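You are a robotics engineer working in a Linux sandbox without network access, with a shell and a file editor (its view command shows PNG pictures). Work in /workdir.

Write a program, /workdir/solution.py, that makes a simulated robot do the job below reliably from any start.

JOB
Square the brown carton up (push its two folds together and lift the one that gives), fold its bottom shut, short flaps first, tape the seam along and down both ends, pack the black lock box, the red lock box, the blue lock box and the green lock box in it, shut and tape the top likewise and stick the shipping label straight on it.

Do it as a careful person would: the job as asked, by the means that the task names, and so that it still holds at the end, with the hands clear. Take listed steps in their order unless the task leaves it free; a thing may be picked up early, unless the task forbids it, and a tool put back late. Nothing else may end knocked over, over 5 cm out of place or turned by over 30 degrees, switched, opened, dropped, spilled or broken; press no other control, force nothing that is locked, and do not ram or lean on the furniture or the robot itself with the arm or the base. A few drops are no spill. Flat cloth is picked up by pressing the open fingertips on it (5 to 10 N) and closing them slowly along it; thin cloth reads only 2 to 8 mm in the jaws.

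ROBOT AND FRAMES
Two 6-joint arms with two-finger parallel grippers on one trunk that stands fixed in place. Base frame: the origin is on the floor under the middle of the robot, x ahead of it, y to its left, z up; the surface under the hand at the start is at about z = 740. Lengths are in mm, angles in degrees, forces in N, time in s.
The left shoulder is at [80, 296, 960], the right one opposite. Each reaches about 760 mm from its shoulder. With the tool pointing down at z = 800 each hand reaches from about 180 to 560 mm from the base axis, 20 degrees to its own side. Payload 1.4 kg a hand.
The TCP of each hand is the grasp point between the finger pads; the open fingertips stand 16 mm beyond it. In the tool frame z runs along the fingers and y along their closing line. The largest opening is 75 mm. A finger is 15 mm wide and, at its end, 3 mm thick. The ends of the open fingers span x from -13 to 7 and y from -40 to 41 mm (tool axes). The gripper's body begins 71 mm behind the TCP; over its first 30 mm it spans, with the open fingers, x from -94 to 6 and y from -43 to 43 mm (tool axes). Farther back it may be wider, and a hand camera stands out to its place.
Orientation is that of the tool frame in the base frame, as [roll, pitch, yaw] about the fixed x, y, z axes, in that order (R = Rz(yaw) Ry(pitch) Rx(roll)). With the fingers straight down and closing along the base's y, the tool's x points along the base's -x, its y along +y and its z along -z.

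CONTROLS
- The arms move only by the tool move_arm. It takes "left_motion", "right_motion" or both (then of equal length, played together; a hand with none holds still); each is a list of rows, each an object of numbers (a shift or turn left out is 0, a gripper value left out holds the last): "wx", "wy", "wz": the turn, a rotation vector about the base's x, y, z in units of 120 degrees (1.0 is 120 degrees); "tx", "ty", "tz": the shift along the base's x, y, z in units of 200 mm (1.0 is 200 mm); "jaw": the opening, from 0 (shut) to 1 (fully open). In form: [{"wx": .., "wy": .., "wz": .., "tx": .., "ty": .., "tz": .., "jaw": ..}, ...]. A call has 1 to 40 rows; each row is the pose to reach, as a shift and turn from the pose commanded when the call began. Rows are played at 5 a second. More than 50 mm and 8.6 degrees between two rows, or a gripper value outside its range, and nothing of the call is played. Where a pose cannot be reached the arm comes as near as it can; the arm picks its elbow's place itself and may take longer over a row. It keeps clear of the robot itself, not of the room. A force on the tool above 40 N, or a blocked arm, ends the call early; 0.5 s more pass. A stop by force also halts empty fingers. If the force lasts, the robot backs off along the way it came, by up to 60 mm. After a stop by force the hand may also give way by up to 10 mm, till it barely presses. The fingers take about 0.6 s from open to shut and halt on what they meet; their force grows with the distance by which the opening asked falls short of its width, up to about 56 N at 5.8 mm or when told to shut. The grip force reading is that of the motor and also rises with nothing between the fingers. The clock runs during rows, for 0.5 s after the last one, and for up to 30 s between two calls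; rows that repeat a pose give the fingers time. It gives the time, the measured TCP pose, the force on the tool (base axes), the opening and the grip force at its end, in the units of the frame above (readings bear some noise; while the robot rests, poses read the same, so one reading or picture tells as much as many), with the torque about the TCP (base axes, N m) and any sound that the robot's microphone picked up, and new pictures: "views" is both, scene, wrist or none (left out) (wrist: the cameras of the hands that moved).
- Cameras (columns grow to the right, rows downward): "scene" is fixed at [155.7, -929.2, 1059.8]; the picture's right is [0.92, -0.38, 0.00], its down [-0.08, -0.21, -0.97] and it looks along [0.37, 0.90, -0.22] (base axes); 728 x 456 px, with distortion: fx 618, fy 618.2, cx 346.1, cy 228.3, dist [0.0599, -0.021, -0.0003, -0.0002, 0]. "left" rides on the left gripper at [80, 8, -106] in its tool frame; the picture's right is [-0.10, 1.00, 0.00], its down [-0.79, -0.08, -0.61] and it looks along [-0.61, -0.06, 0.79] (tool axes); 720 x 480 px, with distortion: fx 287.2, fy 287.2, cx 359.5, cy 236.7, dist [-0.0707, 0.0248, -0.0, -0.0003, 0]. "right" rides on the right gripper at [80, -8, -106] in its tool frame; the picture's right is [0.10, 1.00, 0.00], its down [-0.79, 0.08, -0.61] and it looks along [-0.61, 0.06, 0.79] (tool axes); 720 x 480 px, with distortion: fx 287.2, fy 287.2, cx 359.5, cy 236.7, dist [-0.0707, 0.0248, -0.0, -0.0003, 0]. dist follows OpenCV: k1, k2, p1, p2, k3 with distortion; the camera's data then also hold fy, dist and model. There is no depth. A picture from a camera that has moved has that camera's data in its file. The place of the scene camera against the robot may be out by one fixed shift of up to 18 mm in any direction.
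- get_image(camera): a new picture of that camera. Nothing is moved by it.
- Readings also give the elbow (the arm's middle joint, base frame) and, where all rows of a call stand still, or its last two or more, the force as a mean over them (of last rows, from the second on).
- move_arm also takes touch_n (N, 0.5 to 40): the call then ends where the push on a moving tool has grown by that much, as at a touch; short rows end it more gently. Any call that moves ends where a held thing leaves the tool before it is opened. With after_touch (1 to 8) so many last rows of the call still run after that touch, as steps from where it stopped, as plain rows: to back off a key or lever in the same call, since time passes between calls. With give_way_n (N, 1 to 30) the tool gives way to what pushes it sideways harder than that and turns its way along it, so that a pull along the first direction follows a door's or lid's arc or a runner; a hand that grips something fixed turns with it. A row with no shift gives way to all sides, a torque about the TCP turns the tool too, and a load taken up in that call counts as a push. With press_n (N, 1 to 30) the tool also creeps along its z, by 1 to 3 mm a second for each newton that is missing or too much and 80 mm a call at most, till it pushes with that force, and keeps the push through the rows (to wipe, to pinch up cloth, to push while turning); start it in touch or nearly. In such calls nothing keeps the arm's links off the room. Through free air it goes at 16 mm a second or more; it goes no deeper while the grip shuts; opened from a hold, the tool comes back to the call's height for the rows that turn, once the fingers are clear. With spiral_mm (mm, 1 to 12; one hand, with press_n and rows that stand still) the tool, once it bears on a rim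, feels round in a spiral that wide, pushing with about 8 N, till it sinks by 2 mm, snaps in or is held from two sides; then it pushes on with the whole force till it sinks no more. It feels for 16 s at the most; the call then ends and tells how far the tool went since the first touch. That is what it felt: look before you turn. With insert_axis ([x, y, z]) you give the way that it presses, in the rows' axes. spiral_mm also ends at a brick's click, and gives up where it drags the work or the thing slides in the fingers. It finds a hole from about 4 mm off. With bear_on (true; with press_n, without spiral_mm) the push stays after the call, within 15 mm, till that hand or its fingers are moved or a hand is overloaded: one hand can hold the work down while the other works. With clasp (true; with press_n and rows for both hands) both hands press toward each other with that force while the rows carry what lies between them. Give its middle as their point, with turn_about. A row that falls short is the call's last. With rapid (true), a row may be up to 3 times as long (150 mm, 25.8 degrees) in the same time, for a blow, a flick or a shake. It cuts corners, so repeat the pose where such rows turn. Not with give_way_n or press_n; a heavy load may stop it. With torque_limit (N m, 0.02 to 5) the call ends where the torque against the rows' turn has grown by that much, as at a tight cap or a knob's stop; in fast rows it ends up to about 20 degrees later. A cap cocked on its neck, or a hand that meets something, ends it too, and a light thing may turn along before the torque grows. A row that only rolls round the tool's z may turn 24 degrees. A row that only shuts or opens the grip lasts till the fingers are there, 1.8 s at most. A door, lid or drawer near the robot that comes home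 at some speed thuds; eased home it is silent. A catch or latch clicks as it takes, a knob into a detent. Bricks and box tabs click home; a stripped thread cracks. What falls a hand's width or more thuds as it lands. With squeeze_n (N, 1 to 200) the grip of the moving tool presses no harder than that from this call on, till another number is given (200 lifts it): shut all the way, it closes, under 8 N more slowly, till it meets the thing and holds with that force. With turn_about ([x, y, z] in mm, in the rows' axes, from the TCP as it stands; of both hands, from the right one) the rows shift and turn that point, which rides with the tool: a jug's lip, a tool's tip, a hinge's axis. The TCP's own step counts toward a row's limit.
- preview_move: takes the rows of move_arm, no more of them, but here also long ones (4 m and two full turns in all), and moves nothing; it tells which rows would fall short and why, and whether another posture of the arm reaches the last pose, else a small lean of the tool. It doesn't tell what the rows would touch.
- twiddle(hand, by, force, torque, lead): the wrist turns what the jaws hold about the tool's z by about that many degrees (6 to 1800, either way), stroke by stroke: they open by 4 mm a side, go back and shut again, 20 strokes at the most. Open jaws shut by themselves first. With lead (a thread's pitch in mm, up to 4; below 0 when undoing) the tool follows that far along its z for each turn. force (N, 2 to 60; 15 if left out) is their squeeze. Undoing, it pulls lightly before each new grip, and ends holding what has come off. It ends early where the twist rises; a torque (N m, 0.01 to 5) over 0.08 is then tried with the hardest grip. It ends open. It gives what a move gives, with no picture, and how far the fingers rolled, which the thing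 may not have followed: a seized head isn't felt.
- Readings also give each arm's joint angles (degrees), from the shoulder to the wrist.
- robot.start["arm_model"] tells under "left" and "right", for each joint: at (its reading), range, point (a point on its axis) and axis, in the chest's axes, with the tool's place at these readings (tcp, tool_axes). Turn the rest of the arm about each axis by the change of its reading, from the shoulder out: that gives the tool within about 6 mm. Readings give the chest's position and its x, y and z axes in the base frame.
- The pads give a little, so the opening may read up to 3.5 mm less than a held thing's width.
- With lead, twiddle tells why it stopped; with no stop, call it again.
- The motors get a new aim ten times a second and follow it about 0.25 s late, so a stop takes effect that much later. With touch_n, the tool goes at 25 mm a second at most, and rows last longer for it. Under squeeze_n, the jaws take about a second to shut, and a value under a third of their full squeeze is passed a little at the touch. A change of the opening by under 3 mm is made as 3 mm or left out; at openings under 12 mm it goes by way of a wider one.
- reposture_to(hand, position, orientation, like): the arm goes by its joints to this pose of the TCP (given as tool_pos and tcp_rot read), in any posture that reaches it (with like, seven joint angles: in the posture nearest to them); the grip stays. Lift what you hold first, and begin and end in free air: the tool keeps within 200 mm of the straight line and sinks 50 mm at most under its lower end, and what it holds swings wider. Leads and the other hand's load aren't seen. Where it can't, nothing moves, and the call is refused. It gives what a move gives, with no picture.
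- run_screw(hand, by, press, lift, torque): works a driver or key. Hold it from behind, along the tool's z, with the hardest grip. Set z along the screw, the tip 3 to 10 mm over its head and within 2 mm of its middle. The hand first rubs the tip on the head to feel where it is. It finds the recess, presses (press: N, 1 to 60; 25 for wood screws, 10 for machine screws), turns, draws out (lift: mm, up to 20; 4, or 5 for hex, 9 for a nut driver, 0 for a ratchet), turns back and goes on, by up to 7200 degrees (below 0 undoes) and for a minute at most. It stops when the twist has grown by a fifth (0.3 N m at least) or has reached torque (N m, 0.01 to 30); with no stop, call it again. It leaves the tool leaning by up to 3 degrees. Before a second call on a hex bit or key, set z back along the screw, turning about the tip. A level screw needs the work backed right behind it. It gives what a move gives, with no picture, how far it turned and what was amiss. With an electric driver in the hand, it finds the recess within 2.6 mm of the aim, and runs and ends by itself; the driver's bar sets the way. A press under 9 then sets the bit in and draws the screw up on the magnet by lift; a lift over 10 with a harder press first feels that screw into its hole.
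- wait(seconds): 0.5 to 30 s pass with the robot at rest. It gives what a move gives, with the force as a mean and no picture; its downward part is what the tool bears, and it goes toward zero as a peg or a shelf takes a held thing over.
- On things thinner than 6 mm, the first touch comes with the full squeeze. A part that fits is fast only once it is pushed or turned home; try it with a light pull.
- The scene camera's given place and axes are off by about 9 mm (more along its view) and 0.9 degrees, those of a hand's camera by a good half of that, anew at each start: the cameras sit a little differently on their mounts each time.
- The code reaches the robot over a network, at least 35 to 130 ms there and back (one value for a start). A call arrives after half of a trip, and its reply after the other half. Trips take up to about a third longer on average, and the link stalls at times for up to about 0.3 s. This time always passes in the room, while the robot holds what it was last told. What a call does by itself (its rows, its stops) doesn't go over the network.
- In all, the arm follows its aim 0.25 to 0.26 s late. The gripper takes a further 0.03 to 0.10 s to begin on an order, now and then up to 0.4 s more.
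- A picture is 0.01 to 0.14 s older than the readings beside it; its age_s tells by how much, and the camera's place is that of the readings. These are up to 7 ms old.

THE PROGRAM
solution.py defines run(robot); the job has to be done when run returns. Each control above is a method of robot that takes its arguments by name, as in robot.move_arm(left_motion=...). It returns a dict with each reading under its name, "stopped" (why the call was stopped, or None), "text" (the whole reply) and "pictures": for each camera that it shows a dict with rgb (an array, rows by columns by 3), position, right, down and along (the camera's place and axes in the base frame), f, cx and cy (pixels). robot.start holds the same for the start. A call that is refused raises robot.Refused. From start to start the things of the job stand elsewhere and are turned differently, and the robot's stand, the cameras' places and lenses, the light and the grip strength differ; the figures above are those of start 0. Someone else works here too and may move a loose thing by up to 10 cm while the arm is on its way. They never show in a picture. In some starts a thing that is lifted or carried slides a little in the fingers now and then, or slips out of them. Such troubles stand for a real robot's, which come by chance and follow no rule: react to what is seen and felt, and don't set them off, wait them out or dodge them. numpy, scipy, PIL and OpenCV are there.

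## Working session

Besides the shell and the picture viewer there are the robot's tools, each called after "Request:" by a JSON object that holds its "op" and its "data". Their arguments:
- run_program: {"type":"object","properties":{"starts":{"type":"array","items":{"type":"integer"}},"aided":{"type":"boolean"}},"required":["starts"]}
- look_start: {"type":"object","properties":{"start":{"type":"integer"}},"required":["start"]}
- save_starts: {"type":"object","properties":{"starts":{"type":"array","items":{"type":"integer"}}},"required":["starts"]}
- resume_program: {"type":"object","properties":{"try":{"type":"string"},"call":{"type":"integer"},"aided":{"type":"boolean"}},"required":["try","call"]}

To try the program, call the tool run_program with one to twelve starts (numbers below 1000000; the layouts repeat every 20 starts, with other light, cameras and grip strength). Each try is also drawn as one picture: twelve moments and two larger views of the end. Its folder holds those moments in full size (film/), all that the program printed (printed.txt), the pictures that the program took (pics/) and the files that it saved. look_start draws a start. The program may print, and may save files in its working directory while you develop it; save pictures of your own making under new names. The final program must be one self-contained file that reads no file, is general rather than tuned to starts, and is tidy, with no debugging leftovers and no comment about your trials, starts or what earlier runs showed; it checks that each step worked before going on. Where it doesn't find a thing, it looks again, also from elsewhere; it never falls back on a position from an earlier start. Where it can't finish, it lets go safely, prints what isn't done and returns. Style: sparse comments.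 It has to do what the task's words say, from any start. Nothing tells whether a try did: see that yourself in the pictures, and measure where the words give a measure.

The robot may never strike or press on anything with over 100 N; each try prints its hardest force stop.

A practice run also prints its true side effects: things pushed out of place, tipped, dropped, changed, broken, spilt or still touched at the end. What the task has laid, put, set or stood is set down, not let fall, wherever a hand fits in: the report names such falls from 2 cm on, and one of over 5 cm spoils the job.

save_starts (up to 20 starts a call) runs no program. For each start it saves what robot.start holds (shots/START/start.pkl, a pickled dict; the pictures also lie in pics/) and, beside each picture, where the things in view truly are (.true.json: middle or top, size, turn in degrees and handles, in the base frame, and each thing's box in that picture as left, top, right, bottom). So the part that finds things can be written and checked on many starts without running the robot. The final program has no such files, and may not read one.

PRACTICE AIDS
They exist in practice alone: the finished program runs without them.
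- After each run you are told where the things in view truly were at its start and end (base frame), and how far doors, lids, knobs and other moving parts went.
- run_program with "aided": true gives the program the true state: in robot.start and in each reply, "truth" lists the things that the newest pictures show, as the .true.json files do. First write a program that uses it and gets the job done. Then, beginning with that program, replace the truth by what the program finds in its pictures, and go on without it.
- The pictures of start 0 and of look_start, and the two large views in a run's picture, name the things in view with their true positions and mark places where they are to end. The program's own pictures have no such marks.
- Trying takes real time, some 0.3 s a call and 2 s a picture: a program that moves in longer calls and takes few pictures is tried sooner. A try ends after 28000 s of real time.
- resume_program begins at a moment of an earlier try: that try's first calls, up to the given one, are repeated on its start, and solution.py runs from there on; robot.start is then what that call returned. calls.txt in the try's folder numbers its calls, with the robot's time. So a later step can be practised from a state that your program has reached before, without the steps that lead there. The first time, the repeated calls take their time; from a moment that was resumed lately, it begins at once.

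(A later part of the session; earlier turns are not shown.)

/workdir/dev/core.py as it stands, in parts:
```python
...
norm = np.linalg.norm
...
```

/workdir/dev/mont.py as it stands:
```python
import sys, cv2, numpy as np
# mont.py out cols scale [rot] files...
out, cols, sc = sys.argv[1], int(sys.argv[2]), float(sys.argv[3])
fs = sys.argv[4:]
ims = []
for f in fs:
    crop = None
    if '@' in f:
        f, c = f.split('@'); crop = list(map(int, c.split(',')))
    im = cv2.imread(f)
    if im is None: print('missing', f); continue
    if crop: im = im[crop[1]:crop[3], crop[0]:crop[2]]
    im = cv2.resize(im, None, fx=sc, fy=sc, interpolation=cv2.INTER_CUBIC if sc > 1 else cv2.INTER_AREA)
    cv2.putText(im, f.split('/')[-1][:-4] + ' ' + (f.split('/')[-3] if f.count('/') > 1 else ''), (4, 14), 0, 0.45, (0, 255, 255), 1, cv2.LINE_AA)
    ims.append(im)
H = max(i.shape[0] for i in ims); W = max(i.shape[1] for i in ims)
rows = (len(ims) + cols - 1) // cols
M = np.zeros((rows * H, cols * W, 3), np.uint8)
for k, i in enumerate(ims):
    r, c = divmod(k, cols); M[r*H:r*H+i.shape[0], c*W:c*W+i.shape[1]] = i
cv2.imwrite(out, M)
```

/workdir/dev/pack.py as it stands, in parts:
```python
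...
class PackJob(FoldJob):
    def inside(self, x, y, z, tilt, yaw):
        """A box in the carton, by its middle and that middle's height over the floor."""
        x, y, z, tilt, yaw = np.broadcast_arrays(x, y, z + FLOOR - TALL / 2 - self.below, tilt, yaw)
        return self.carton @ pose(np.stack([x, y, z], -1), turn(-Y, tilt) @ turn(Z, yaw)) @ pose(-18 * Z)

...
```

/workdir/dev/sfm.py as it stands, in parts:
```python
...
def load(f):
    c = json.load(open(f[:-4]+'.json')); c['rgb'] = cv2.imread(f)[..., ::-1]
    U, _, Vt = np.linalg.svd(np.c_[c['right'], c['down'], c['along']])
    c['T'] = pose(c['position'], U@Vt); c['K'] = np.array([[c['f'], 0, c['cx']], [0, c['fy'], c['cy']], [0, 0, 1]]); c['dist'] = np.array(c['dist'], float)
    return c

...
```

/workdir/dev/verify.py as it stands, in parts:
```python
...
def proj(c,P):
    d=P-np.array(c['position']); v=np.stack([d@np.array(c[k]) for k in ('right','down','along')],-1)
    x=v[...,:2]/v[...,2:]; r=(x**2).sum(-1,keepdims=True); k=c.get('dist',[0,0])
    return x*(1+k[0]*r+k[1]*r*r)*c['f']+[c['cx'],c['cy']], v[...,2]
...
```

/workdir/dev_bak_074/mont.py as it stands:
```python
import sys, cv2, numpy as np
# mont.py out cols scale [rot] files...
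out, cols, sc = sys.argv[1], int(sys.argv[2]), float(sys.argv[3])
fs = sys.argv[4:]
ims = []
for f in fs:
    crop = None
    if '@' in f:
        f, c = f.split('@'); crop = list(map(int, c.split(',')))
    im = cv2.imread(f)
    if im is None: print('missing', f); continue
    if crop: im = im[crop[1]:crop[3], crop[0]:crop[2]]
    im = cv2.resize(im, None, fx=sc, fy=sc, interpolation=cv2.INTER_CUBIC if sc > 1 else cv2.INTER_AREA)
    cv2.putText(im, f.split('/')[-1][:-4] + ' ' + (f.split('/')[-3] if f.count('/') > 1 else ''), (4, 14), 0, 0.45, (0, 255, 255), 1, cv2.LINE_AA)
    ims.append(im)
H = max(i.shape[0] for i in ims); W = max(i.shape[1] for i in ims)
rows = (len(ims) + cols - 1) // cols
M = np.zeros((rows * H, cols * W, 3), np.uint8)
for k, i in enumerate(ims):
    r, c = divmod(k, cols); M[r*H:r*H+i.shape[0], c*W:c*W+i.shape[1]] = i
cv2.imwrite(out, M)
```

View /workdir/v/m.png

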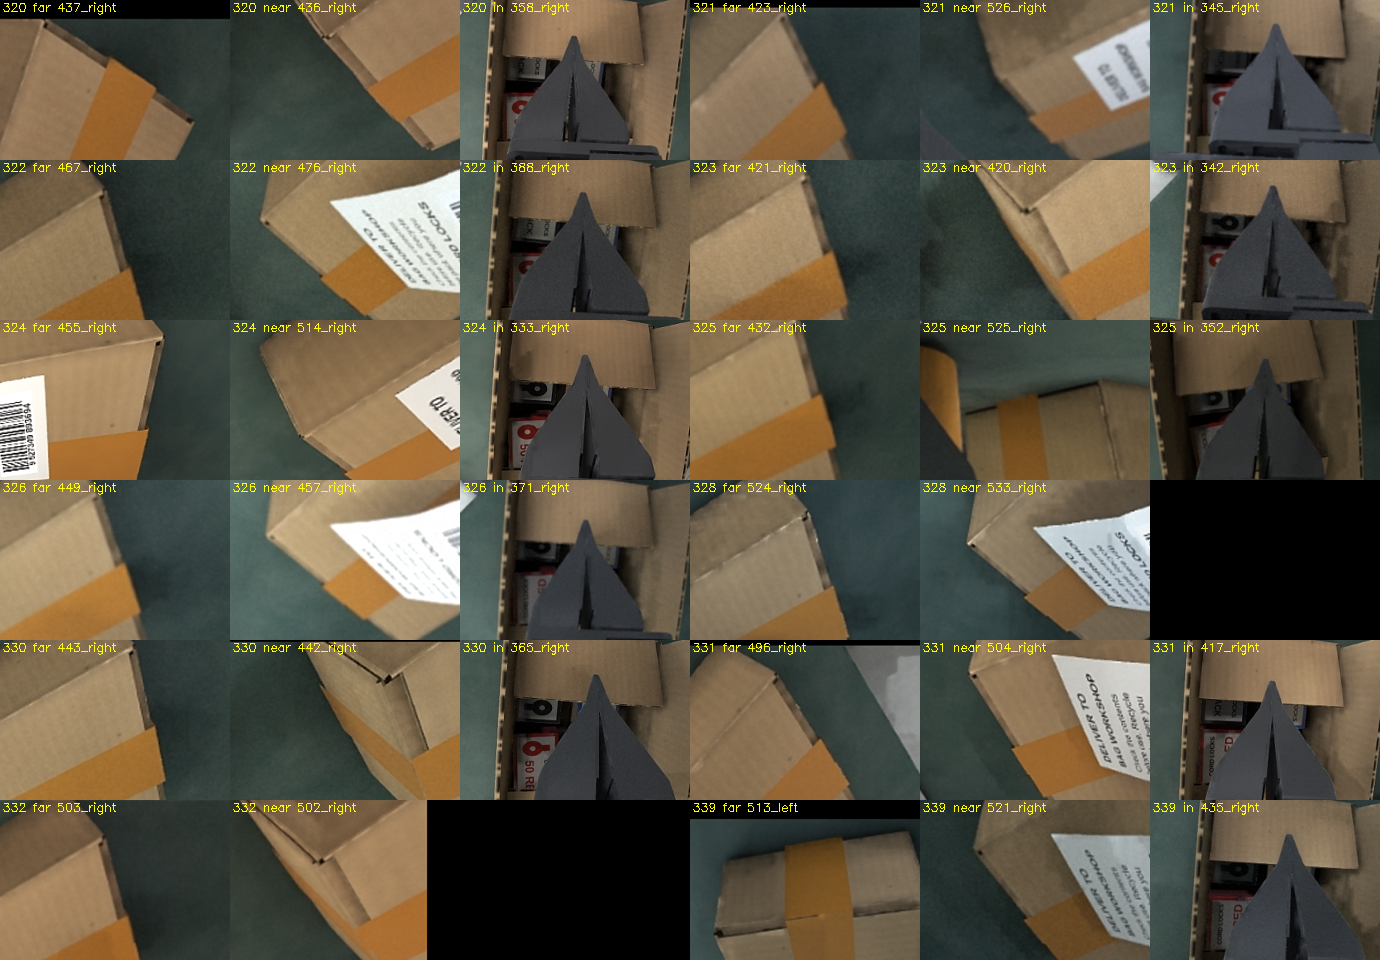

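```bash
cd /workdir; cat > dev/inside.py <<'E'
# inside.py run start:x,y ...  the last look into the carton of clean runs
import sys, glob, json, cv2, numpy as np
num=lambda f:int(f.split('/')[-1].split('_')[0]); tiles=[]
for a in sys.argv[2:]:
    s,p=a.split(':'); x,y=map(float,p.split(',')[:2]); fs=sorted(glob.glob(f'runs/{sys.argv[1]}_start{s}/pics/*_right.json'),key=num); best=None
    for f in fs:
        c=json.load(open(f)); d=np.array(c['position'])-[x,y,780]
        if num(fs[-1])*.45<num(f)<num(fs[-1])-120 and d[2]/np.linalg.norm(d)>.9 and np.linalg.norm(d)<300:
            im=cv2.imread(f[:-4]+'png'); h=cv2.cvtColor(im[:300,200:520],cv2.COLOR_BGR2HSV); sat=(h[...,1]>130)&(h[...,2]>35)
            sc=min((sat&(abs(h[...,0].astype(int)-m)<14)).sum() for m in (72,108))
            if best is None or sc>best[0]: best=sc,f,im
    im=best[2][0:320,185:535].copy(); im=(255*(im/255.)**.7).astype(np.uint8); cv2.putText(im,f"{s} {num(best[1])}",(2,14),0,.5,(0,255,255),1); tiles.append(im)
tiles+=[0*tiles[0]]*(-len(tiles)%4)
cv2.imwrite('v/m.png',np.vstack([np.hstack(tiles[i:i+4]) for i in range(0,len(tiles),4)]))
E
python3 dev/inside.py 103 320:404,-141,39 321:404,-97,39 322:418,-146,39 323:432,-146,39 324:404,-143,39 325:428,-141,37 326:401,-142,41 328:398,-131,43 330:418,-141,38 331:410,-122,39 332:420,-143,39 339:407,-177,39
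R=runs/103_start; python3 dev/mont.py v/m2.png 3 0.6 ${R}320/pics/437_left.png ${R}324/pics/413_left.png ${R}331/pics/496_left.png ${R}320/film/11*.png ${R}332/film/11*.png ${R}331/film/11*.png; cat dev/probe.py
```

```text
import numpy as np, cv2
def run(robot):
    r = robot.start
    print(r['time'], 'L', r['left_tool_pos'], r['left_tcp_rot'], r['left_contact_force'], 'R', r['right_tool_pos'], r['right_tcp_rot'])
    T = {}
    for c in ('scene', 'left', 'right'):
        q = robot.get_image(camera=c)
        cv2.imwrite(f'p_{c}.png', q['pictures'][c]['rgb'][..., 2::-1])
        T.update({t['name']: t for t in q.get('truth', [])})
    for n, t in sorted(T.items()):
        if n == 'brown carton' or 'lock box' in n and 'pivot' not in t and 'inside' not in n:
            print(n, t['centre'], t.get('yaw'), t.get('tilt'))
    print({''.join(w[0] for w in n.split()[2:4]): t['now'] for n, t in sorted(T.items()) if 'now' in t and 'carton' in n})
```

View /workdir/v/m.png

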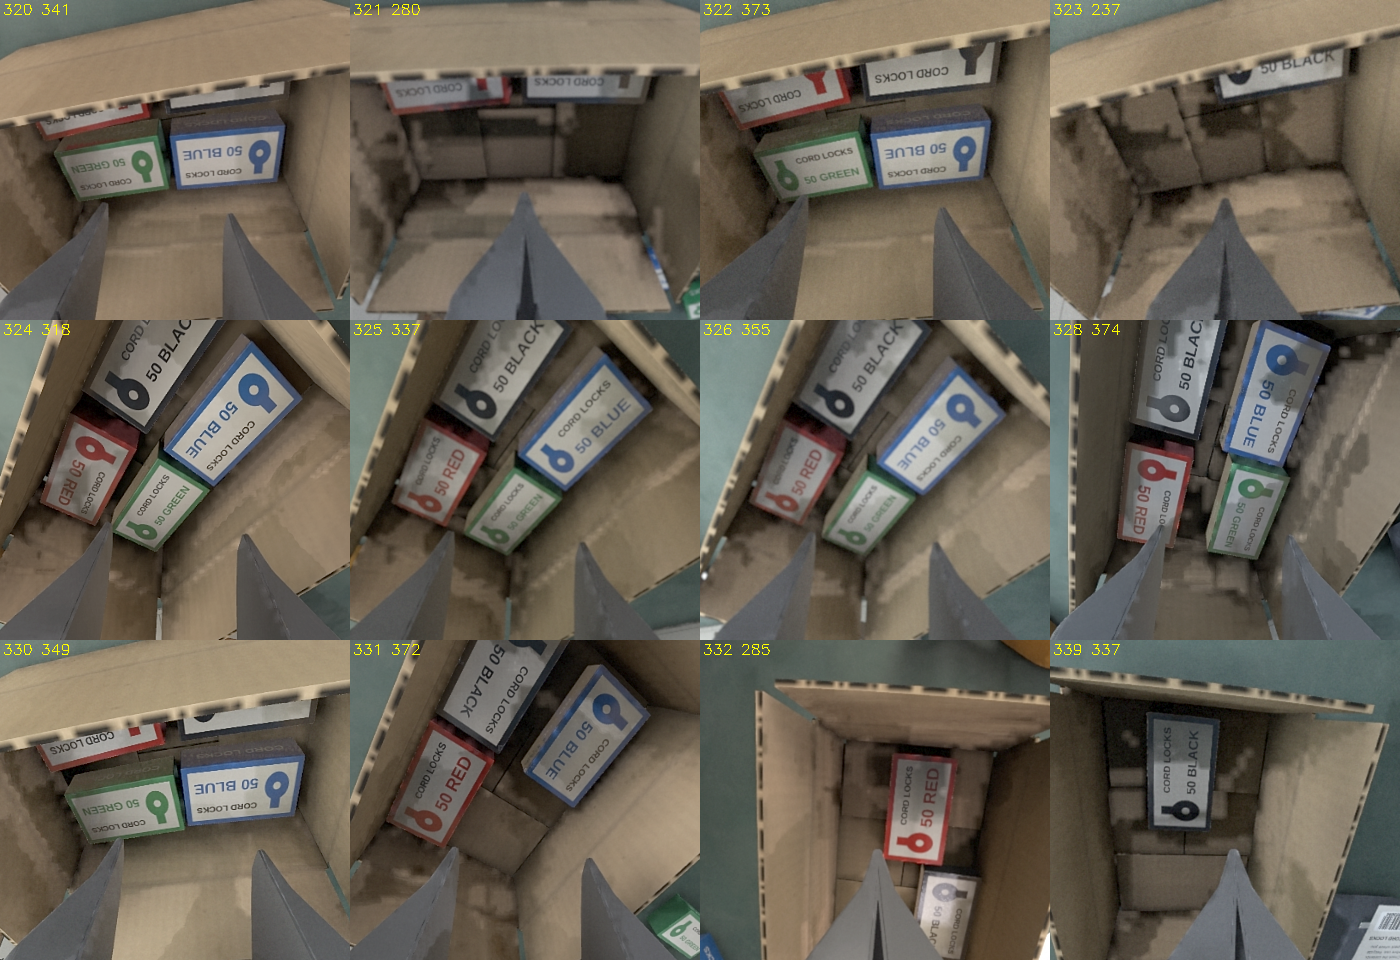

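View /workdir/v/m2.png

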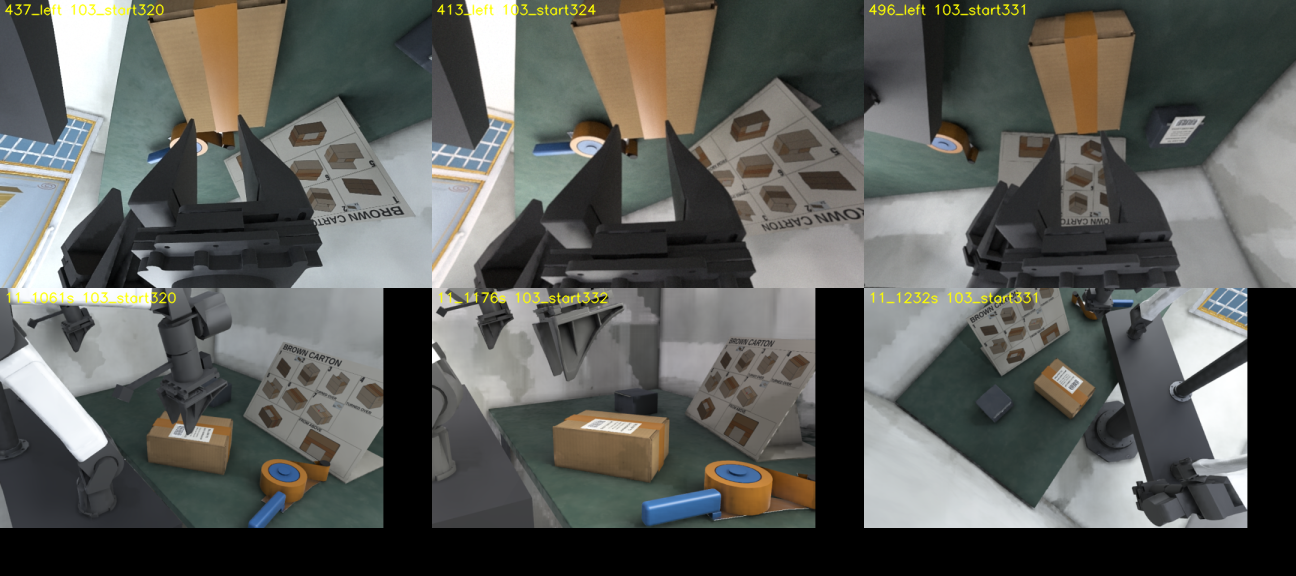

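```bash
cd /workdir; R=runs/103_start; for s in 321:318:345 323:315:342 331:390:417 339:405:435 332:310:510 328:374:530 330:349:445; do IFS=: read a b c <<< "$s"; echo "$a: $(ls $R$a/pics | grep png | awk -F_ -v b=$b -v c=$c '$1>=b && $1<=c {printf "%s%s ", $1, substr($2,1,1)}')"; done; head -3 ${R}332/calls.txt; grep -v "move_arm$" ${R}332/calls.txt | head; ls ${R}332/film ${R}328/film | tr '\n' ' '
```

```text
321: 320r 321r 328l 328r 329r 330l 330r 331l 331r 344l 344r 345l 345r 
323: 315r 318r 319r 325l 325r 326r 328l 328r 329l 329r 341l 341r 342l 342r 
331: 392r 393r 399l 399r 400r 401r 402l 402r 403l 403r 416l 416r 417l 417r 
339: 407r 408r 411r 412r 418l 418r 420r 421l 421r 422l 422r 434l 434r 435l 435r 
332: 315l 315r 316r 319l 322l 323l 327l 330r 334r 335r 341l 341r 342r 343l 343r 344l 344r 357l 357r 358l 358r 385r 386r 388r 390r 436r 437r 439r 446r 448l 448r 452r 453r 455r 457r 502r 503l 503r 505l 509l 
328: 374r 375l 375r 376l 376r 388l 388r 389l 389r 416r 417r 418r 419r 422r 424r 468r 469l 469r 474r 475r 477r 479r 523r 524l 524r 527l 
330: 349r 350l 350r 351l 351r 364l 364r 365l 365r 392r 393r 395r 397r 442r 443l 443r 445l 
1 2.8 s move_arm
2 5.2 s move_arm
3 8.8 s move_arm
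runs/103_start328/film: 00_0s.png 01_46s.png 02_105s.png 03_157s.png 04_229s.png 05_321s.png 06_398s.png 07_553s.png 08_759s.png 09_945s.png 10_1110s.png 11_1271s.png  runs/103_start332/film: 00_0s.png 01_38s.png 02_98s.png 03_149s.png 04_208s.png 05_292s.png 06_364s.png 07_508s.png 08_700s.png 09_862s.png 10_1010s.png 11_1176s.png 
```

```bash
cd /workdir; cat dev/fold.py
```

```text
SHORT_STEPS = np.array([-22, -22, 0, 20, 35, 50, 70, 90, 105, 118])
LONG_STEPS = np.array([-15, -15, 0, 15, 30, 44, 58, 74, 90])
PINCH_STEPS = np.array([0, 15, 27, 38, 45, 52])
HOLD_STEPS, HOLD_WIDTH = np.array([10, 10, 28, 45, 60, 75, 90]), 40
SPREAD = 70
FOOT = np.array([-52, 0, -16.5])
SHORT_SIDES = {'left': 90, 'right': 270}
SHORT_FLAPS = ('carton inside', 'carton flap 090', 'carton flap 270')


class FoldJob(GunJob):
    def set_flaps(self, *flaps):
        self.put_carton(self.carton, flaps, self.below)

    def flap_ways(self, side, angles, along, both=False):
        """Ways of pushing a flap through these angles with the shut fingertips, or both spread along it, and how good each is."""
        inward, sideways, roll, change = combinations(np.arange(-40, 41, 10), [0] if both else np.arange(-45, 46, 15),
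                                                      np.arange(0, 360, 180 if both else 30), [0, .5])
        lean = 1 - change[:, None] * np.clip(angles / angles[-1], 0, 1)
        R = turn(Y, inward[:, None] * lean) @ turn(X, sideways[:, None] * lean) @ (DOWN @ turn(Z, roll))[:, None]
        ways = self.on_flap(side, angles, along, self.carton[:3, :3] @ turn(Z, side) @ R)
        ways[:, 0, 2, 3] += 45
        self.info = np.c_[inward, sideways, roll, change]  # dev
        return ways, -np.abs(inward - 25 + angles[2]) / 6 - np.abs(sideways) / 15

    def foot_ways(self, side):
        """Ways of pressing both short flaps down with the long edge of the fingers, leaving room for one long flap."""
        lean, way_round, skew, x = combinations(np.arange(-40, 41, 10), [90, -90], [-20, -10, 0, 10, 20], [-10, -20, -30])
        R = turn(Y, lean) @ turn(Z, way_round + skew) @ DOWN @ turn(Y, 34)
        feet = self.carton @ pose(R=turn(Z, side)) @ tip_at(x[:, None] * X + (TALL / 2 - 8) * Z, R, FOOT)
        return shifted(feet[:, None], np.array([95, 45, 0, 0, 0, 0, 30, 95])[:, None] * Z), -np.abs(lean) / 10 - np.abs(skew) / 10

    def pinch_ways(self, side):
        """Ways of taking a flap by a corner, turning it inward and letting it go."""
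        end, y, swing, roll = combinations([1, -1], [70, 80, 90, 98], np.arange(30, 81, 10), [90, -90])
        grips = pose(np.c_[0 * y, end * y, 0 * y + 56], turn(X, -end * swing) @ DOWN @ turn(Z, roll))
        ways = self.carton @ flap_pose(side, np.maximum(np.r_[0, PINCH_STEPS, PINCH_STEPS[2]], min(self.flaps[side], 45))) @ grips[:, None]
        ways[:, [0, -1]] = ways[:, [0, -1]] @ pose(-65 * Z)
        self.pinfo = np.c_[end, y, swing, roll]  # dev
        return ways, -np.abs(y - 80) / 10

    def hold_ways(self, side):
        """Ways of pressing the last flap down and holding both, a finger on either side of the seam."""
        tilt, way_round, y = combinations(np.arange(20, 61, 5), [90, -90], [40, 50, 60, 70, 80])
        R = self.carton[:3, :3] @ turn(-X, tilt) @ turn(Z, way_round) @ DOWN
        tips = apply(self.carton @ flap_pose(side, HOLD_STEPS), [3.5, 0, 55]) - (HOLD_WIDTH / 2 + 1.5) * self.carton[:3, :3] @ heading(side)
        tips[0, 2] += 45
        self.hinfo = np.c_[tilt, way_round, y]  # dev
        return tip_at(tips + y[:, None, None] * self.carton[:3, 1], R[:, None], [0, 0, 15]), -np.abs(tilt - 45) / 10 - y / 3

    def bear(self, side, angle, force):
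        return -force * (self.carton @ flap_pose(side, angle))[:3, 0]

    def plan_short(self, folding):
        """The ways of these hands on their short flaps, and that of a hand with no flap left to its wall."""
        ways, ranks = {}, {}
        for h, side in SHORT_SIDES.items():
            ways[h], bonus = self.flap_ways(side, SHORT_STEPS, 0, h == 'left')
            if h not in folding:
                ways[h] = shifted(ways[h][:, np.minimum(np.arange(len(SHORT_STEPS)), 2)], -72 * Z)
            ranks[h] = self.ranked(h, ways[h], (*SHORT_FLAPS, f'carton wall {side}') if h not in folding else SHORT_FLAPS, SPREAD * (h == 'left'), bonus, count=60)
        score, i, j = self.pair(ways, ranks, (SPREAD, 0))
        if i is None:
            raise Failed('no room to fold the short flaps')
        print('short', folding, score, self.info[j])  # dev
        return {'left': ways['left'][i], 'right': ways['right'][j]}

    def flap_lag(self, h, side, angle):
        """By how many degrees the fingertips on a flap trail this angle."""
        x, y, z = apply(inv(self.carton @ flap_pose(side, angle)), apply(self.arms[h].now, [-1.5, 0, 12]))
        return np.degrees(np.arctan2(x - 6, z))

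    def push_short(self, h, ways):
        """One hand pushes its flap over, harder where that lags; the other bears against the opposite wall and feels where it is."""
        K, brace, side, force, k = self.carton, self.other(h), SHORT_SIDES[h], 5., 3
        for step in range(18):
            push = self.bear(side, SHORT_STEPS[k], force)
            self.go(**{h: self.carton @ inv(K) @ ways[h][k], brace.hand: ways[brace.hand][k]}, speed=45,
                    push={h: push, brace.hand: -push * [1, 1, 0]}, hold=1 + 15 * (k == len(SHORT_STEPS) - 1))
            self.put_carton(shifted(K, -(brace.lag @ K[:3, 1]) * K[:3, 1]), self.flaps.values(), self.below)
            lag = self.flap_lag(h, side, SHORT_STEPS[k])
            self.state(self.count, SHORT_STEPS[k], 'lag', round(lag), round(force, 1), (self.carton - K)[:3, 3], self.left.exerted(), self.right.exerted())  # dev
            force, k = np.clip(force + lag / 6, 2.5, 9), k + (lag < 9)
            if k == len(SHORT_STEPS):
                break
        return {hand: self.carton @ inv(K) @ way if hand == h else way for hand, way in ways.items()}, k - 1

    def fold_short(self, folding):
        """Both short flaps are pushed over at once, so that the forces cancel; spread fingers keep the walls square."""
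        for attempt in range(4):
            self.set_up()
            ways = self.plan_short(folding)
            at = lambda k: {h: ways[h][k] for h in HANDS}
            if self.arrive(at(0), self.find_carton, jaw={'left': SPREAD, 'right': 0}):
                break
        else:
            raise Failed('the carton does not stay in its place')
        self.go(**at(1), speed=80)
        self.go(**at(2), speed=40)
        if len(folding) == 1:
            ways, k = self.push_short(*folding, ways)
        else:
            for k, force in enumerate((4.5, 4.5, 4.5, 3.5, 2.5, 2.5, 2.5), 3):
                push = {h: self.bear(side, SHORT_STEPS[k], force) for h, side in SHORT_SIDES.items()}
                self.go(**at(k), speed=45, push=push, hold=1 + 15 * (k == len(SHORT_STEPS) - 1))
                self.state(self.count, SHORT_STEPS[k], self.left.exerted(), self.right.exerted())  # dev
        self.go(**at([k - 1, k - 2, max(k - 3, 1)]), speed=70, push={h: 0 * Z for h in HANDS})
        self.go(**{h: self.above(h, 60) if h in folding else ways[h][0] for h in HANDS})
        self.set_flaps(0, 70, 0, 70)
        self.inspect_carton(False)

    def plan_long(self):
        """The long flap that goes first, the left hand's way with it, and the right hand's way onto the short flaps."""
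        options, flaps = [], dict(self.flaps)
        for side in [side for side in (0, 180) if flaps[180 - side] < flaps[side] + 18]:
            (ways, bonus), (feet, ease) = self.pinch_ways(side), self.foot_ways(side)
            swept = [block(self.carton @ flap_pose(180 - side, a), [-2, -LONG / 2, 0], [2, LONG / 2, FLAP]) for a in range(10, 91, 10)]
            gap = np.min([block_gap(*self.left.balls(ways[:, 5], 4), *b) for b in swept], 0)
            ways, bonus = ways[gap > 3], (bonus + np.minimum(gap, 12) - 12)[gap > 3]
            self.pinfo = np.c_[self.pinfo, gap][gap > 3]  # dev
            self.set_flaps(-5, 98, -5, 98)
            ranks = {'left': self.ranked('left', ways, ('carton inside', f'carton flap {side:03}'), 4, bonus, most=6, count=80)}
            self.set_flaps(*np.roll([42, 90, -10, 90], side // 90))
            ranks['right'] = self.ranked('right', feet, SHORT_FLAPS, 0, ease, most=8, count=40)
            self.set_flaps(*flaps.values())
            score, i, j = self.pair({'right': feet, 'left': ways[:, [0, 1, 1, 2, 3, 4, 4, 4]]}, ranks)
            if i is not None:
                options.append((score, side, ways[i], feet[j]))
                print('   pinch', side, round(score, 1), self.pinfo[i], [round(s, 1) for s, k in ranks['left'] if k == i])  # dev
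        if not options:
            raise Failed('no room to fold the long flaps')
        print('long', [o[:2] for o in options])  # dev
        return max(options, key=lambda o: o[0])[1:]

    def fold_long(self):
        """The right hand keeps the short flaps down while the left turns a long one over them; then the last one follows."""
        for attempt in range(4):
            self.set_up()
            side, pinch, foot = self.plan_long()
            if self.arrive({'left': pinch[0], 'right': foot[0]}, self.find_carton, jaw={'right': 0, 'left': 30}):
                break
        else:
            raise Failed('the carton does not stay in its place')
        self.right.point = FOOT
        self.go(left=pinch[1], right=foot[1], speed=60)
        self.go(left=pinch[1], right=foot[2], speed=40, push={'right': -4 * Z}, jaw={'left': 0}, squeeze_n=40, hold=2)
        self.state(self.count, 'foot', self.right.exerted(), self.left.width)  # dev
        crease = inv(self.left.now) @ self.carton @ flap_pose(side, 0)
        crease[1, 3] = 0
        self.go(left=pinch[2:5], spin=20, push={'left': -3 * Z}, hold=1)
        if not 1 < self.left.width < 6:
            raise Failed('the first long flap is not in the fingers')
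        self.go(right=foot[-1], speed=80, push={'right': 0 * Z})
        self.right.point = TIP
        self.go(left=pinch[5], spin=20, hold=1)
        self.state(self.count, 'turned')  # dev
        self.set_flaps(*np.roll([45, 88, 0, 88], side // 90))
        self.follow_pinch(side, crease)
        way, hold = self.plan_last(side)
        self.push_last(side, way, pinch, crease)
        if not self.taped:
            self.draw_square(180 - side)
        self.go(left=pinch[4:2:-1], spin=25, push={'left': 0 * Z})
        self.stay('left', jaw={'left': 26}, hold=2)
        self.go(left=pinch[7], speed=60)
        self.state(self.count, 'let go')  # dev
        self.set_flaps(*np.roll([28, 90, 90, 90], side // 90))
        self.hold_shut(side, self.carton @ hold)
        self.go(right=self.above('right', 60), push={'right': 0 * Z})
        self.state(self.count, 'held', self.left.exerted())  # dev

    def plan_last(self, side):
        """In the carton's frame: the right fingertips' way on the flap opposite, and the left ones' way to hold both down."""
        other = 180 - side
        ways, bonus = zip(*[self.flap_ways(other, LONG_STEPS, y * (1 - other / 90)) for y in (-5, -20, -35)])
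        ways, bonus = np.concatenate(ways), np.concatenate([b - 2 * k for k, b in enumerate(bonus)])
        ranks = {'right': self.ranked('right', ways, SHORT_FLAPS + (f'carton flap {other:03}', f'carton wall {other}'), 0, bonus, False, 8, 120)}
        holds, bonus = self.hold_ways(side)
        ranks['left'] = self.ranked('left', holds, 'carton', HOLD_WIDTH, bonus)
        score, i, j = self.pair({'left': holds, 'right': ways[:, [-1] * len(HOLD_STEPS)]}, ranks, (HOLD_WIDTH, 0))
        if i is None:
            raise Failed('no room to fold the last flap')
        print('last', score, self.hinfo[i], self.info[j % len(self.info)], j // len(self.info))  # dev
        return inv(self.carton) @ ways[j], inv(self.carton) @ holds[i]

    def follow_pinch(self, side, crease):
        """Takes the carton's place from the crease of the flap in the left fingers."""
        C = self.left.now @ crease
        K = place([*C[:2, 3], bearing(C[:3, 1]) - 90 - side], self.carton[2, 3]) @ pose(-WIDE / 2 * heading(side))
        self.put_carton(K, self.flaps.values(), self.below)

    def push_last(self, side, way, pinch, crease):
        """The fingertips stay a little ahead of the flap. Where it lags they press harder, and the first flap is rocked to free it."""
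        last, force, k, stuck = 180 - side, 7., 3, 0
        self.travel(right=self.carton @ way[0])
        self.go(right=self.carton @ way[1], speed=80)
        self.go(right=self.carton @ way[2], speed=40)
        for step in range(16):
            push = self.bear(last, LONG_STEPS[k], force)
            self.go(left=pinch[(5, 5, 4, 6, 6, 4)[stuck % 6]], right=self.carton @ way[k], speed=45, spin=20,
                    push={'right': push, 'left': -push * [1, 1, 0] - 3 * Z}, hold=1)
            self.follow_pinch(side, crease)
            lag = self.flap_lag('right', last, LONG_STEPS[k])
            self.state(self.count, LONG_STEPS[k], 'lag', round(lag), round(force, 1), placing(self.carton), self.left.exerted(), self.right.exerted())  # dev
            force = np.clip(force + lag / 6, 6, 11)
            k, stuck = (k + 1, 0) if lag < 8 else (k, stuck + 1)
            if k == len(way):
                return self.stay('right', push={'right': -10 * Z})
        raise Failed('the last flap does not fold')

    def draw_square(self, side):
        """The fingertips on the last flap draw its wall along until the corners are square."""
        skew = np.radians(np.clip(self.shear + .5, -1.8, 1.8)) * WIDE * (side / 90 - 1)
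        along = np.sign(skew) * self.carton[:3, 1]
        before = (self.right.tip - self.left.tip) @ along
        for step in range(6 * (abs(skew) > 1)):
            self.go(right=shifted(self.right.goal, 4 * along), rows=2, hold=1)
            self.state(self.count, 'draw', round(skew, 1), round((self.right.tip - self.left.tip) @ along - before, 1))  # dev
            if (self.right.tip - self.left.tip) @ along - before > abs(skew):
                break

    def hold_shut(self, side, way):
        self.travel(left=way[0], jaw={'left': HOLD_WIDTH})
        self.go(left=way[1:3], speed=60)
        for k, force in enumerate((3.5, 6, 6.5), 3):
            self.go(left=way[k], speed=45, push={'left': self.bear(side, HOLD_STEPS[k], force)})
            self.state(self.count, self.left.exerted())  # dev
        self.go(left=way[-1], speed=30, push={'left': -15 * Z}, hold=2)

    def press_shut(self):
        """Presses both long flaps down where they have been folded before."""
        width = np.clip(WIDE + 30 - 2 * FLAP * np.sin(np.radians(min(self.flaps[0], self.flaps[180]))), HOLD_WIDTH, 75)
        ways, bonus = self.hold_ways(0)
        ways = shifted(ways[:, -1:], np.array([75, 35, 0])[:, None] * Z)
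        found = self.ranked('left', ways, 'carton', width, bonus)
        if not found:
            raise Failed('the carton is out of reach')
        way = ways[found[0][1]]
        self.travel(left=way[0], jaw={'left': width})
        self.go(left=way[1], speed=40, push={'left': -4 * Z})
        self.go(left=way[2], speed=30, push={'left': -15 * Z}, hold=2)

    def fold(self):
        """Ends with the left hand holding the upper end shut."""
        if min(self.flaps[0], self.flaps[180]) > 42:
            self.press_shut()
        else:
            for attempt in range(3):
                folding = [h for h, side in SHORT_SIDES.items() if self.flaps[side] < 52]
                if folding and max(self.flaps[0], self.flaps[180]) < 20:
                    self.fold_short(folding)
            self.fold_long()
        self.set_flaps(*SHUT)
        self.find_carton(hands=('right',))
        if not self.shut:
            raise Failed('the flaps are not down')
```

```bash
cd /workdir; R=runs/103_start; C=@185,0,535,320; python3 dev/mont.py v/m.png 5 0.75 ${R}321/pics/329_right.png$C ${R}323/pics/326_right.png$C ${R}331/pics/401_right.png$C ${R}332/pics/342_right.png$C ${R}339/pics/420_right.png$C; C=@100,0,620,360;  python3 dev/mont.py v/m2.png 4 0.66 ${R}332/pics/{436_right,437_right,446_right,448_left,452_right,502_right,503_left}.png$C ${R}332/film/10*$C ${R}328/pics/{468_right,469_left,469_right,474_right,523_right,524_left}.png$C ${R}328/film/1[01]*; sed -n '/def tape(/,$p' dev/gun.py | grep -v '# dev'
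```

```text
missing runs/103_start332/film/10*
    def tape(self, last):
        """Up one end, along the seam and down the other, where leaning back brings the blade onto the tape.
        The end counts as taped where the strip is whole, or is the last one."""
        self.bias, self.trim, self.sounds = -4.5 * Z, np.zeros(3), []
        self.roll(-140, -TAPE_DEPTH, 0, 0 * X)
        self.roll(-134, -TAPE_DEPTH, 0, 0 * X)
        self.roll(-127, -TAPE_DEPTH, 0, 1.5 * X, 8)
        for z, give in ((-TAPE_DEPTH, 3), (-45, 1), (-28, 1)):
            self.roll(-125, z, 0, 5.5 * X, give)
        begun, self.sounds = 'rip' in self.sounds, []
        if self.roll(-125, -11, 0, 5.5 * X)[0] < 10:
            self.roll(-126, -10, 1, 0 * X)
            self.roll(-124, 20, 2, 0 * X)
            self.roll(-100, 20, 4, 0 * X)
            self.roll(-98, 13, 5, -2 * Z, 8)
        stops = np.array([-98, -75, -50, -35, -20, 10, 40, 70, 96])
        leans = np.interp(stops, [-100, -20, 100], [5, 10, 39])
        gaps = self.arm_gap(self.left.goal[None], gun_on(self.seam, stops, 12, leans) @ self.grip)
        for k, (s, lean) in enumerate(zip(stops, leans)):
            if k == np.clip(np.argmax(gaps < 8), 3, 5):
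                self.steady(gun_on(self.seam @ pose(self.bias + self.trim), [60, 108, 134, 125, 128], [12, 17, 5, -62, -62], [30, 42, 45, 47, 31]) @ self.grip)
            self.roll(s, 12, lean, -6 * Z, 2)
        self.roll(108, 17, 42, 0 * X)
        self.bias[0] = 0
        for attempt in range(3):
            self.roll(135, 14, 44, 0 * X)
            if self.roll(136, -11, 46, 0 * X)[2] < 10:
                break
            self.seam, self.trim[2] = self.seam @ pose(10 * X), 0
        self.roll(126, -11, 47, -1.5 * X, 8)
        for z in (-11, -28):
            self.roll(125, z, 47, -6 * X, 2)
        whole, self.sounds = begun and 'snap' not in self.sounds and len(self.sounds) > 6, []
        for z in (-45, -TAPE_DEPTH):
            self.roll(125, z, 47, -6 * X, 2)
        whole &= 'rip' in self.sounds
        for s, lean in ((125, 41), (126, 36), (128, 31)):
            self.roll(s, -TAPE_DEPTH, lean, -5 * X)
            if self.sounds[-1:] == ['snap']:
                break
        self.taped += bool(whole) or last
        self.roll(135, -TAPE_DEPTH, lean, 0 * X)
        self.go(right=gun_on(self.seam, [160, 160], [-55, 40], [38, 25]) @ self.grip)
        self.go(left=self.above('left', 30), push={'left': 0 * Z}, speed=60)[ WARN:0@0.090] global loadsave.cpp:275 findDecoder imread_('runs/103_start332/film/10*'): can't open/read file: check file path/integrity
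```

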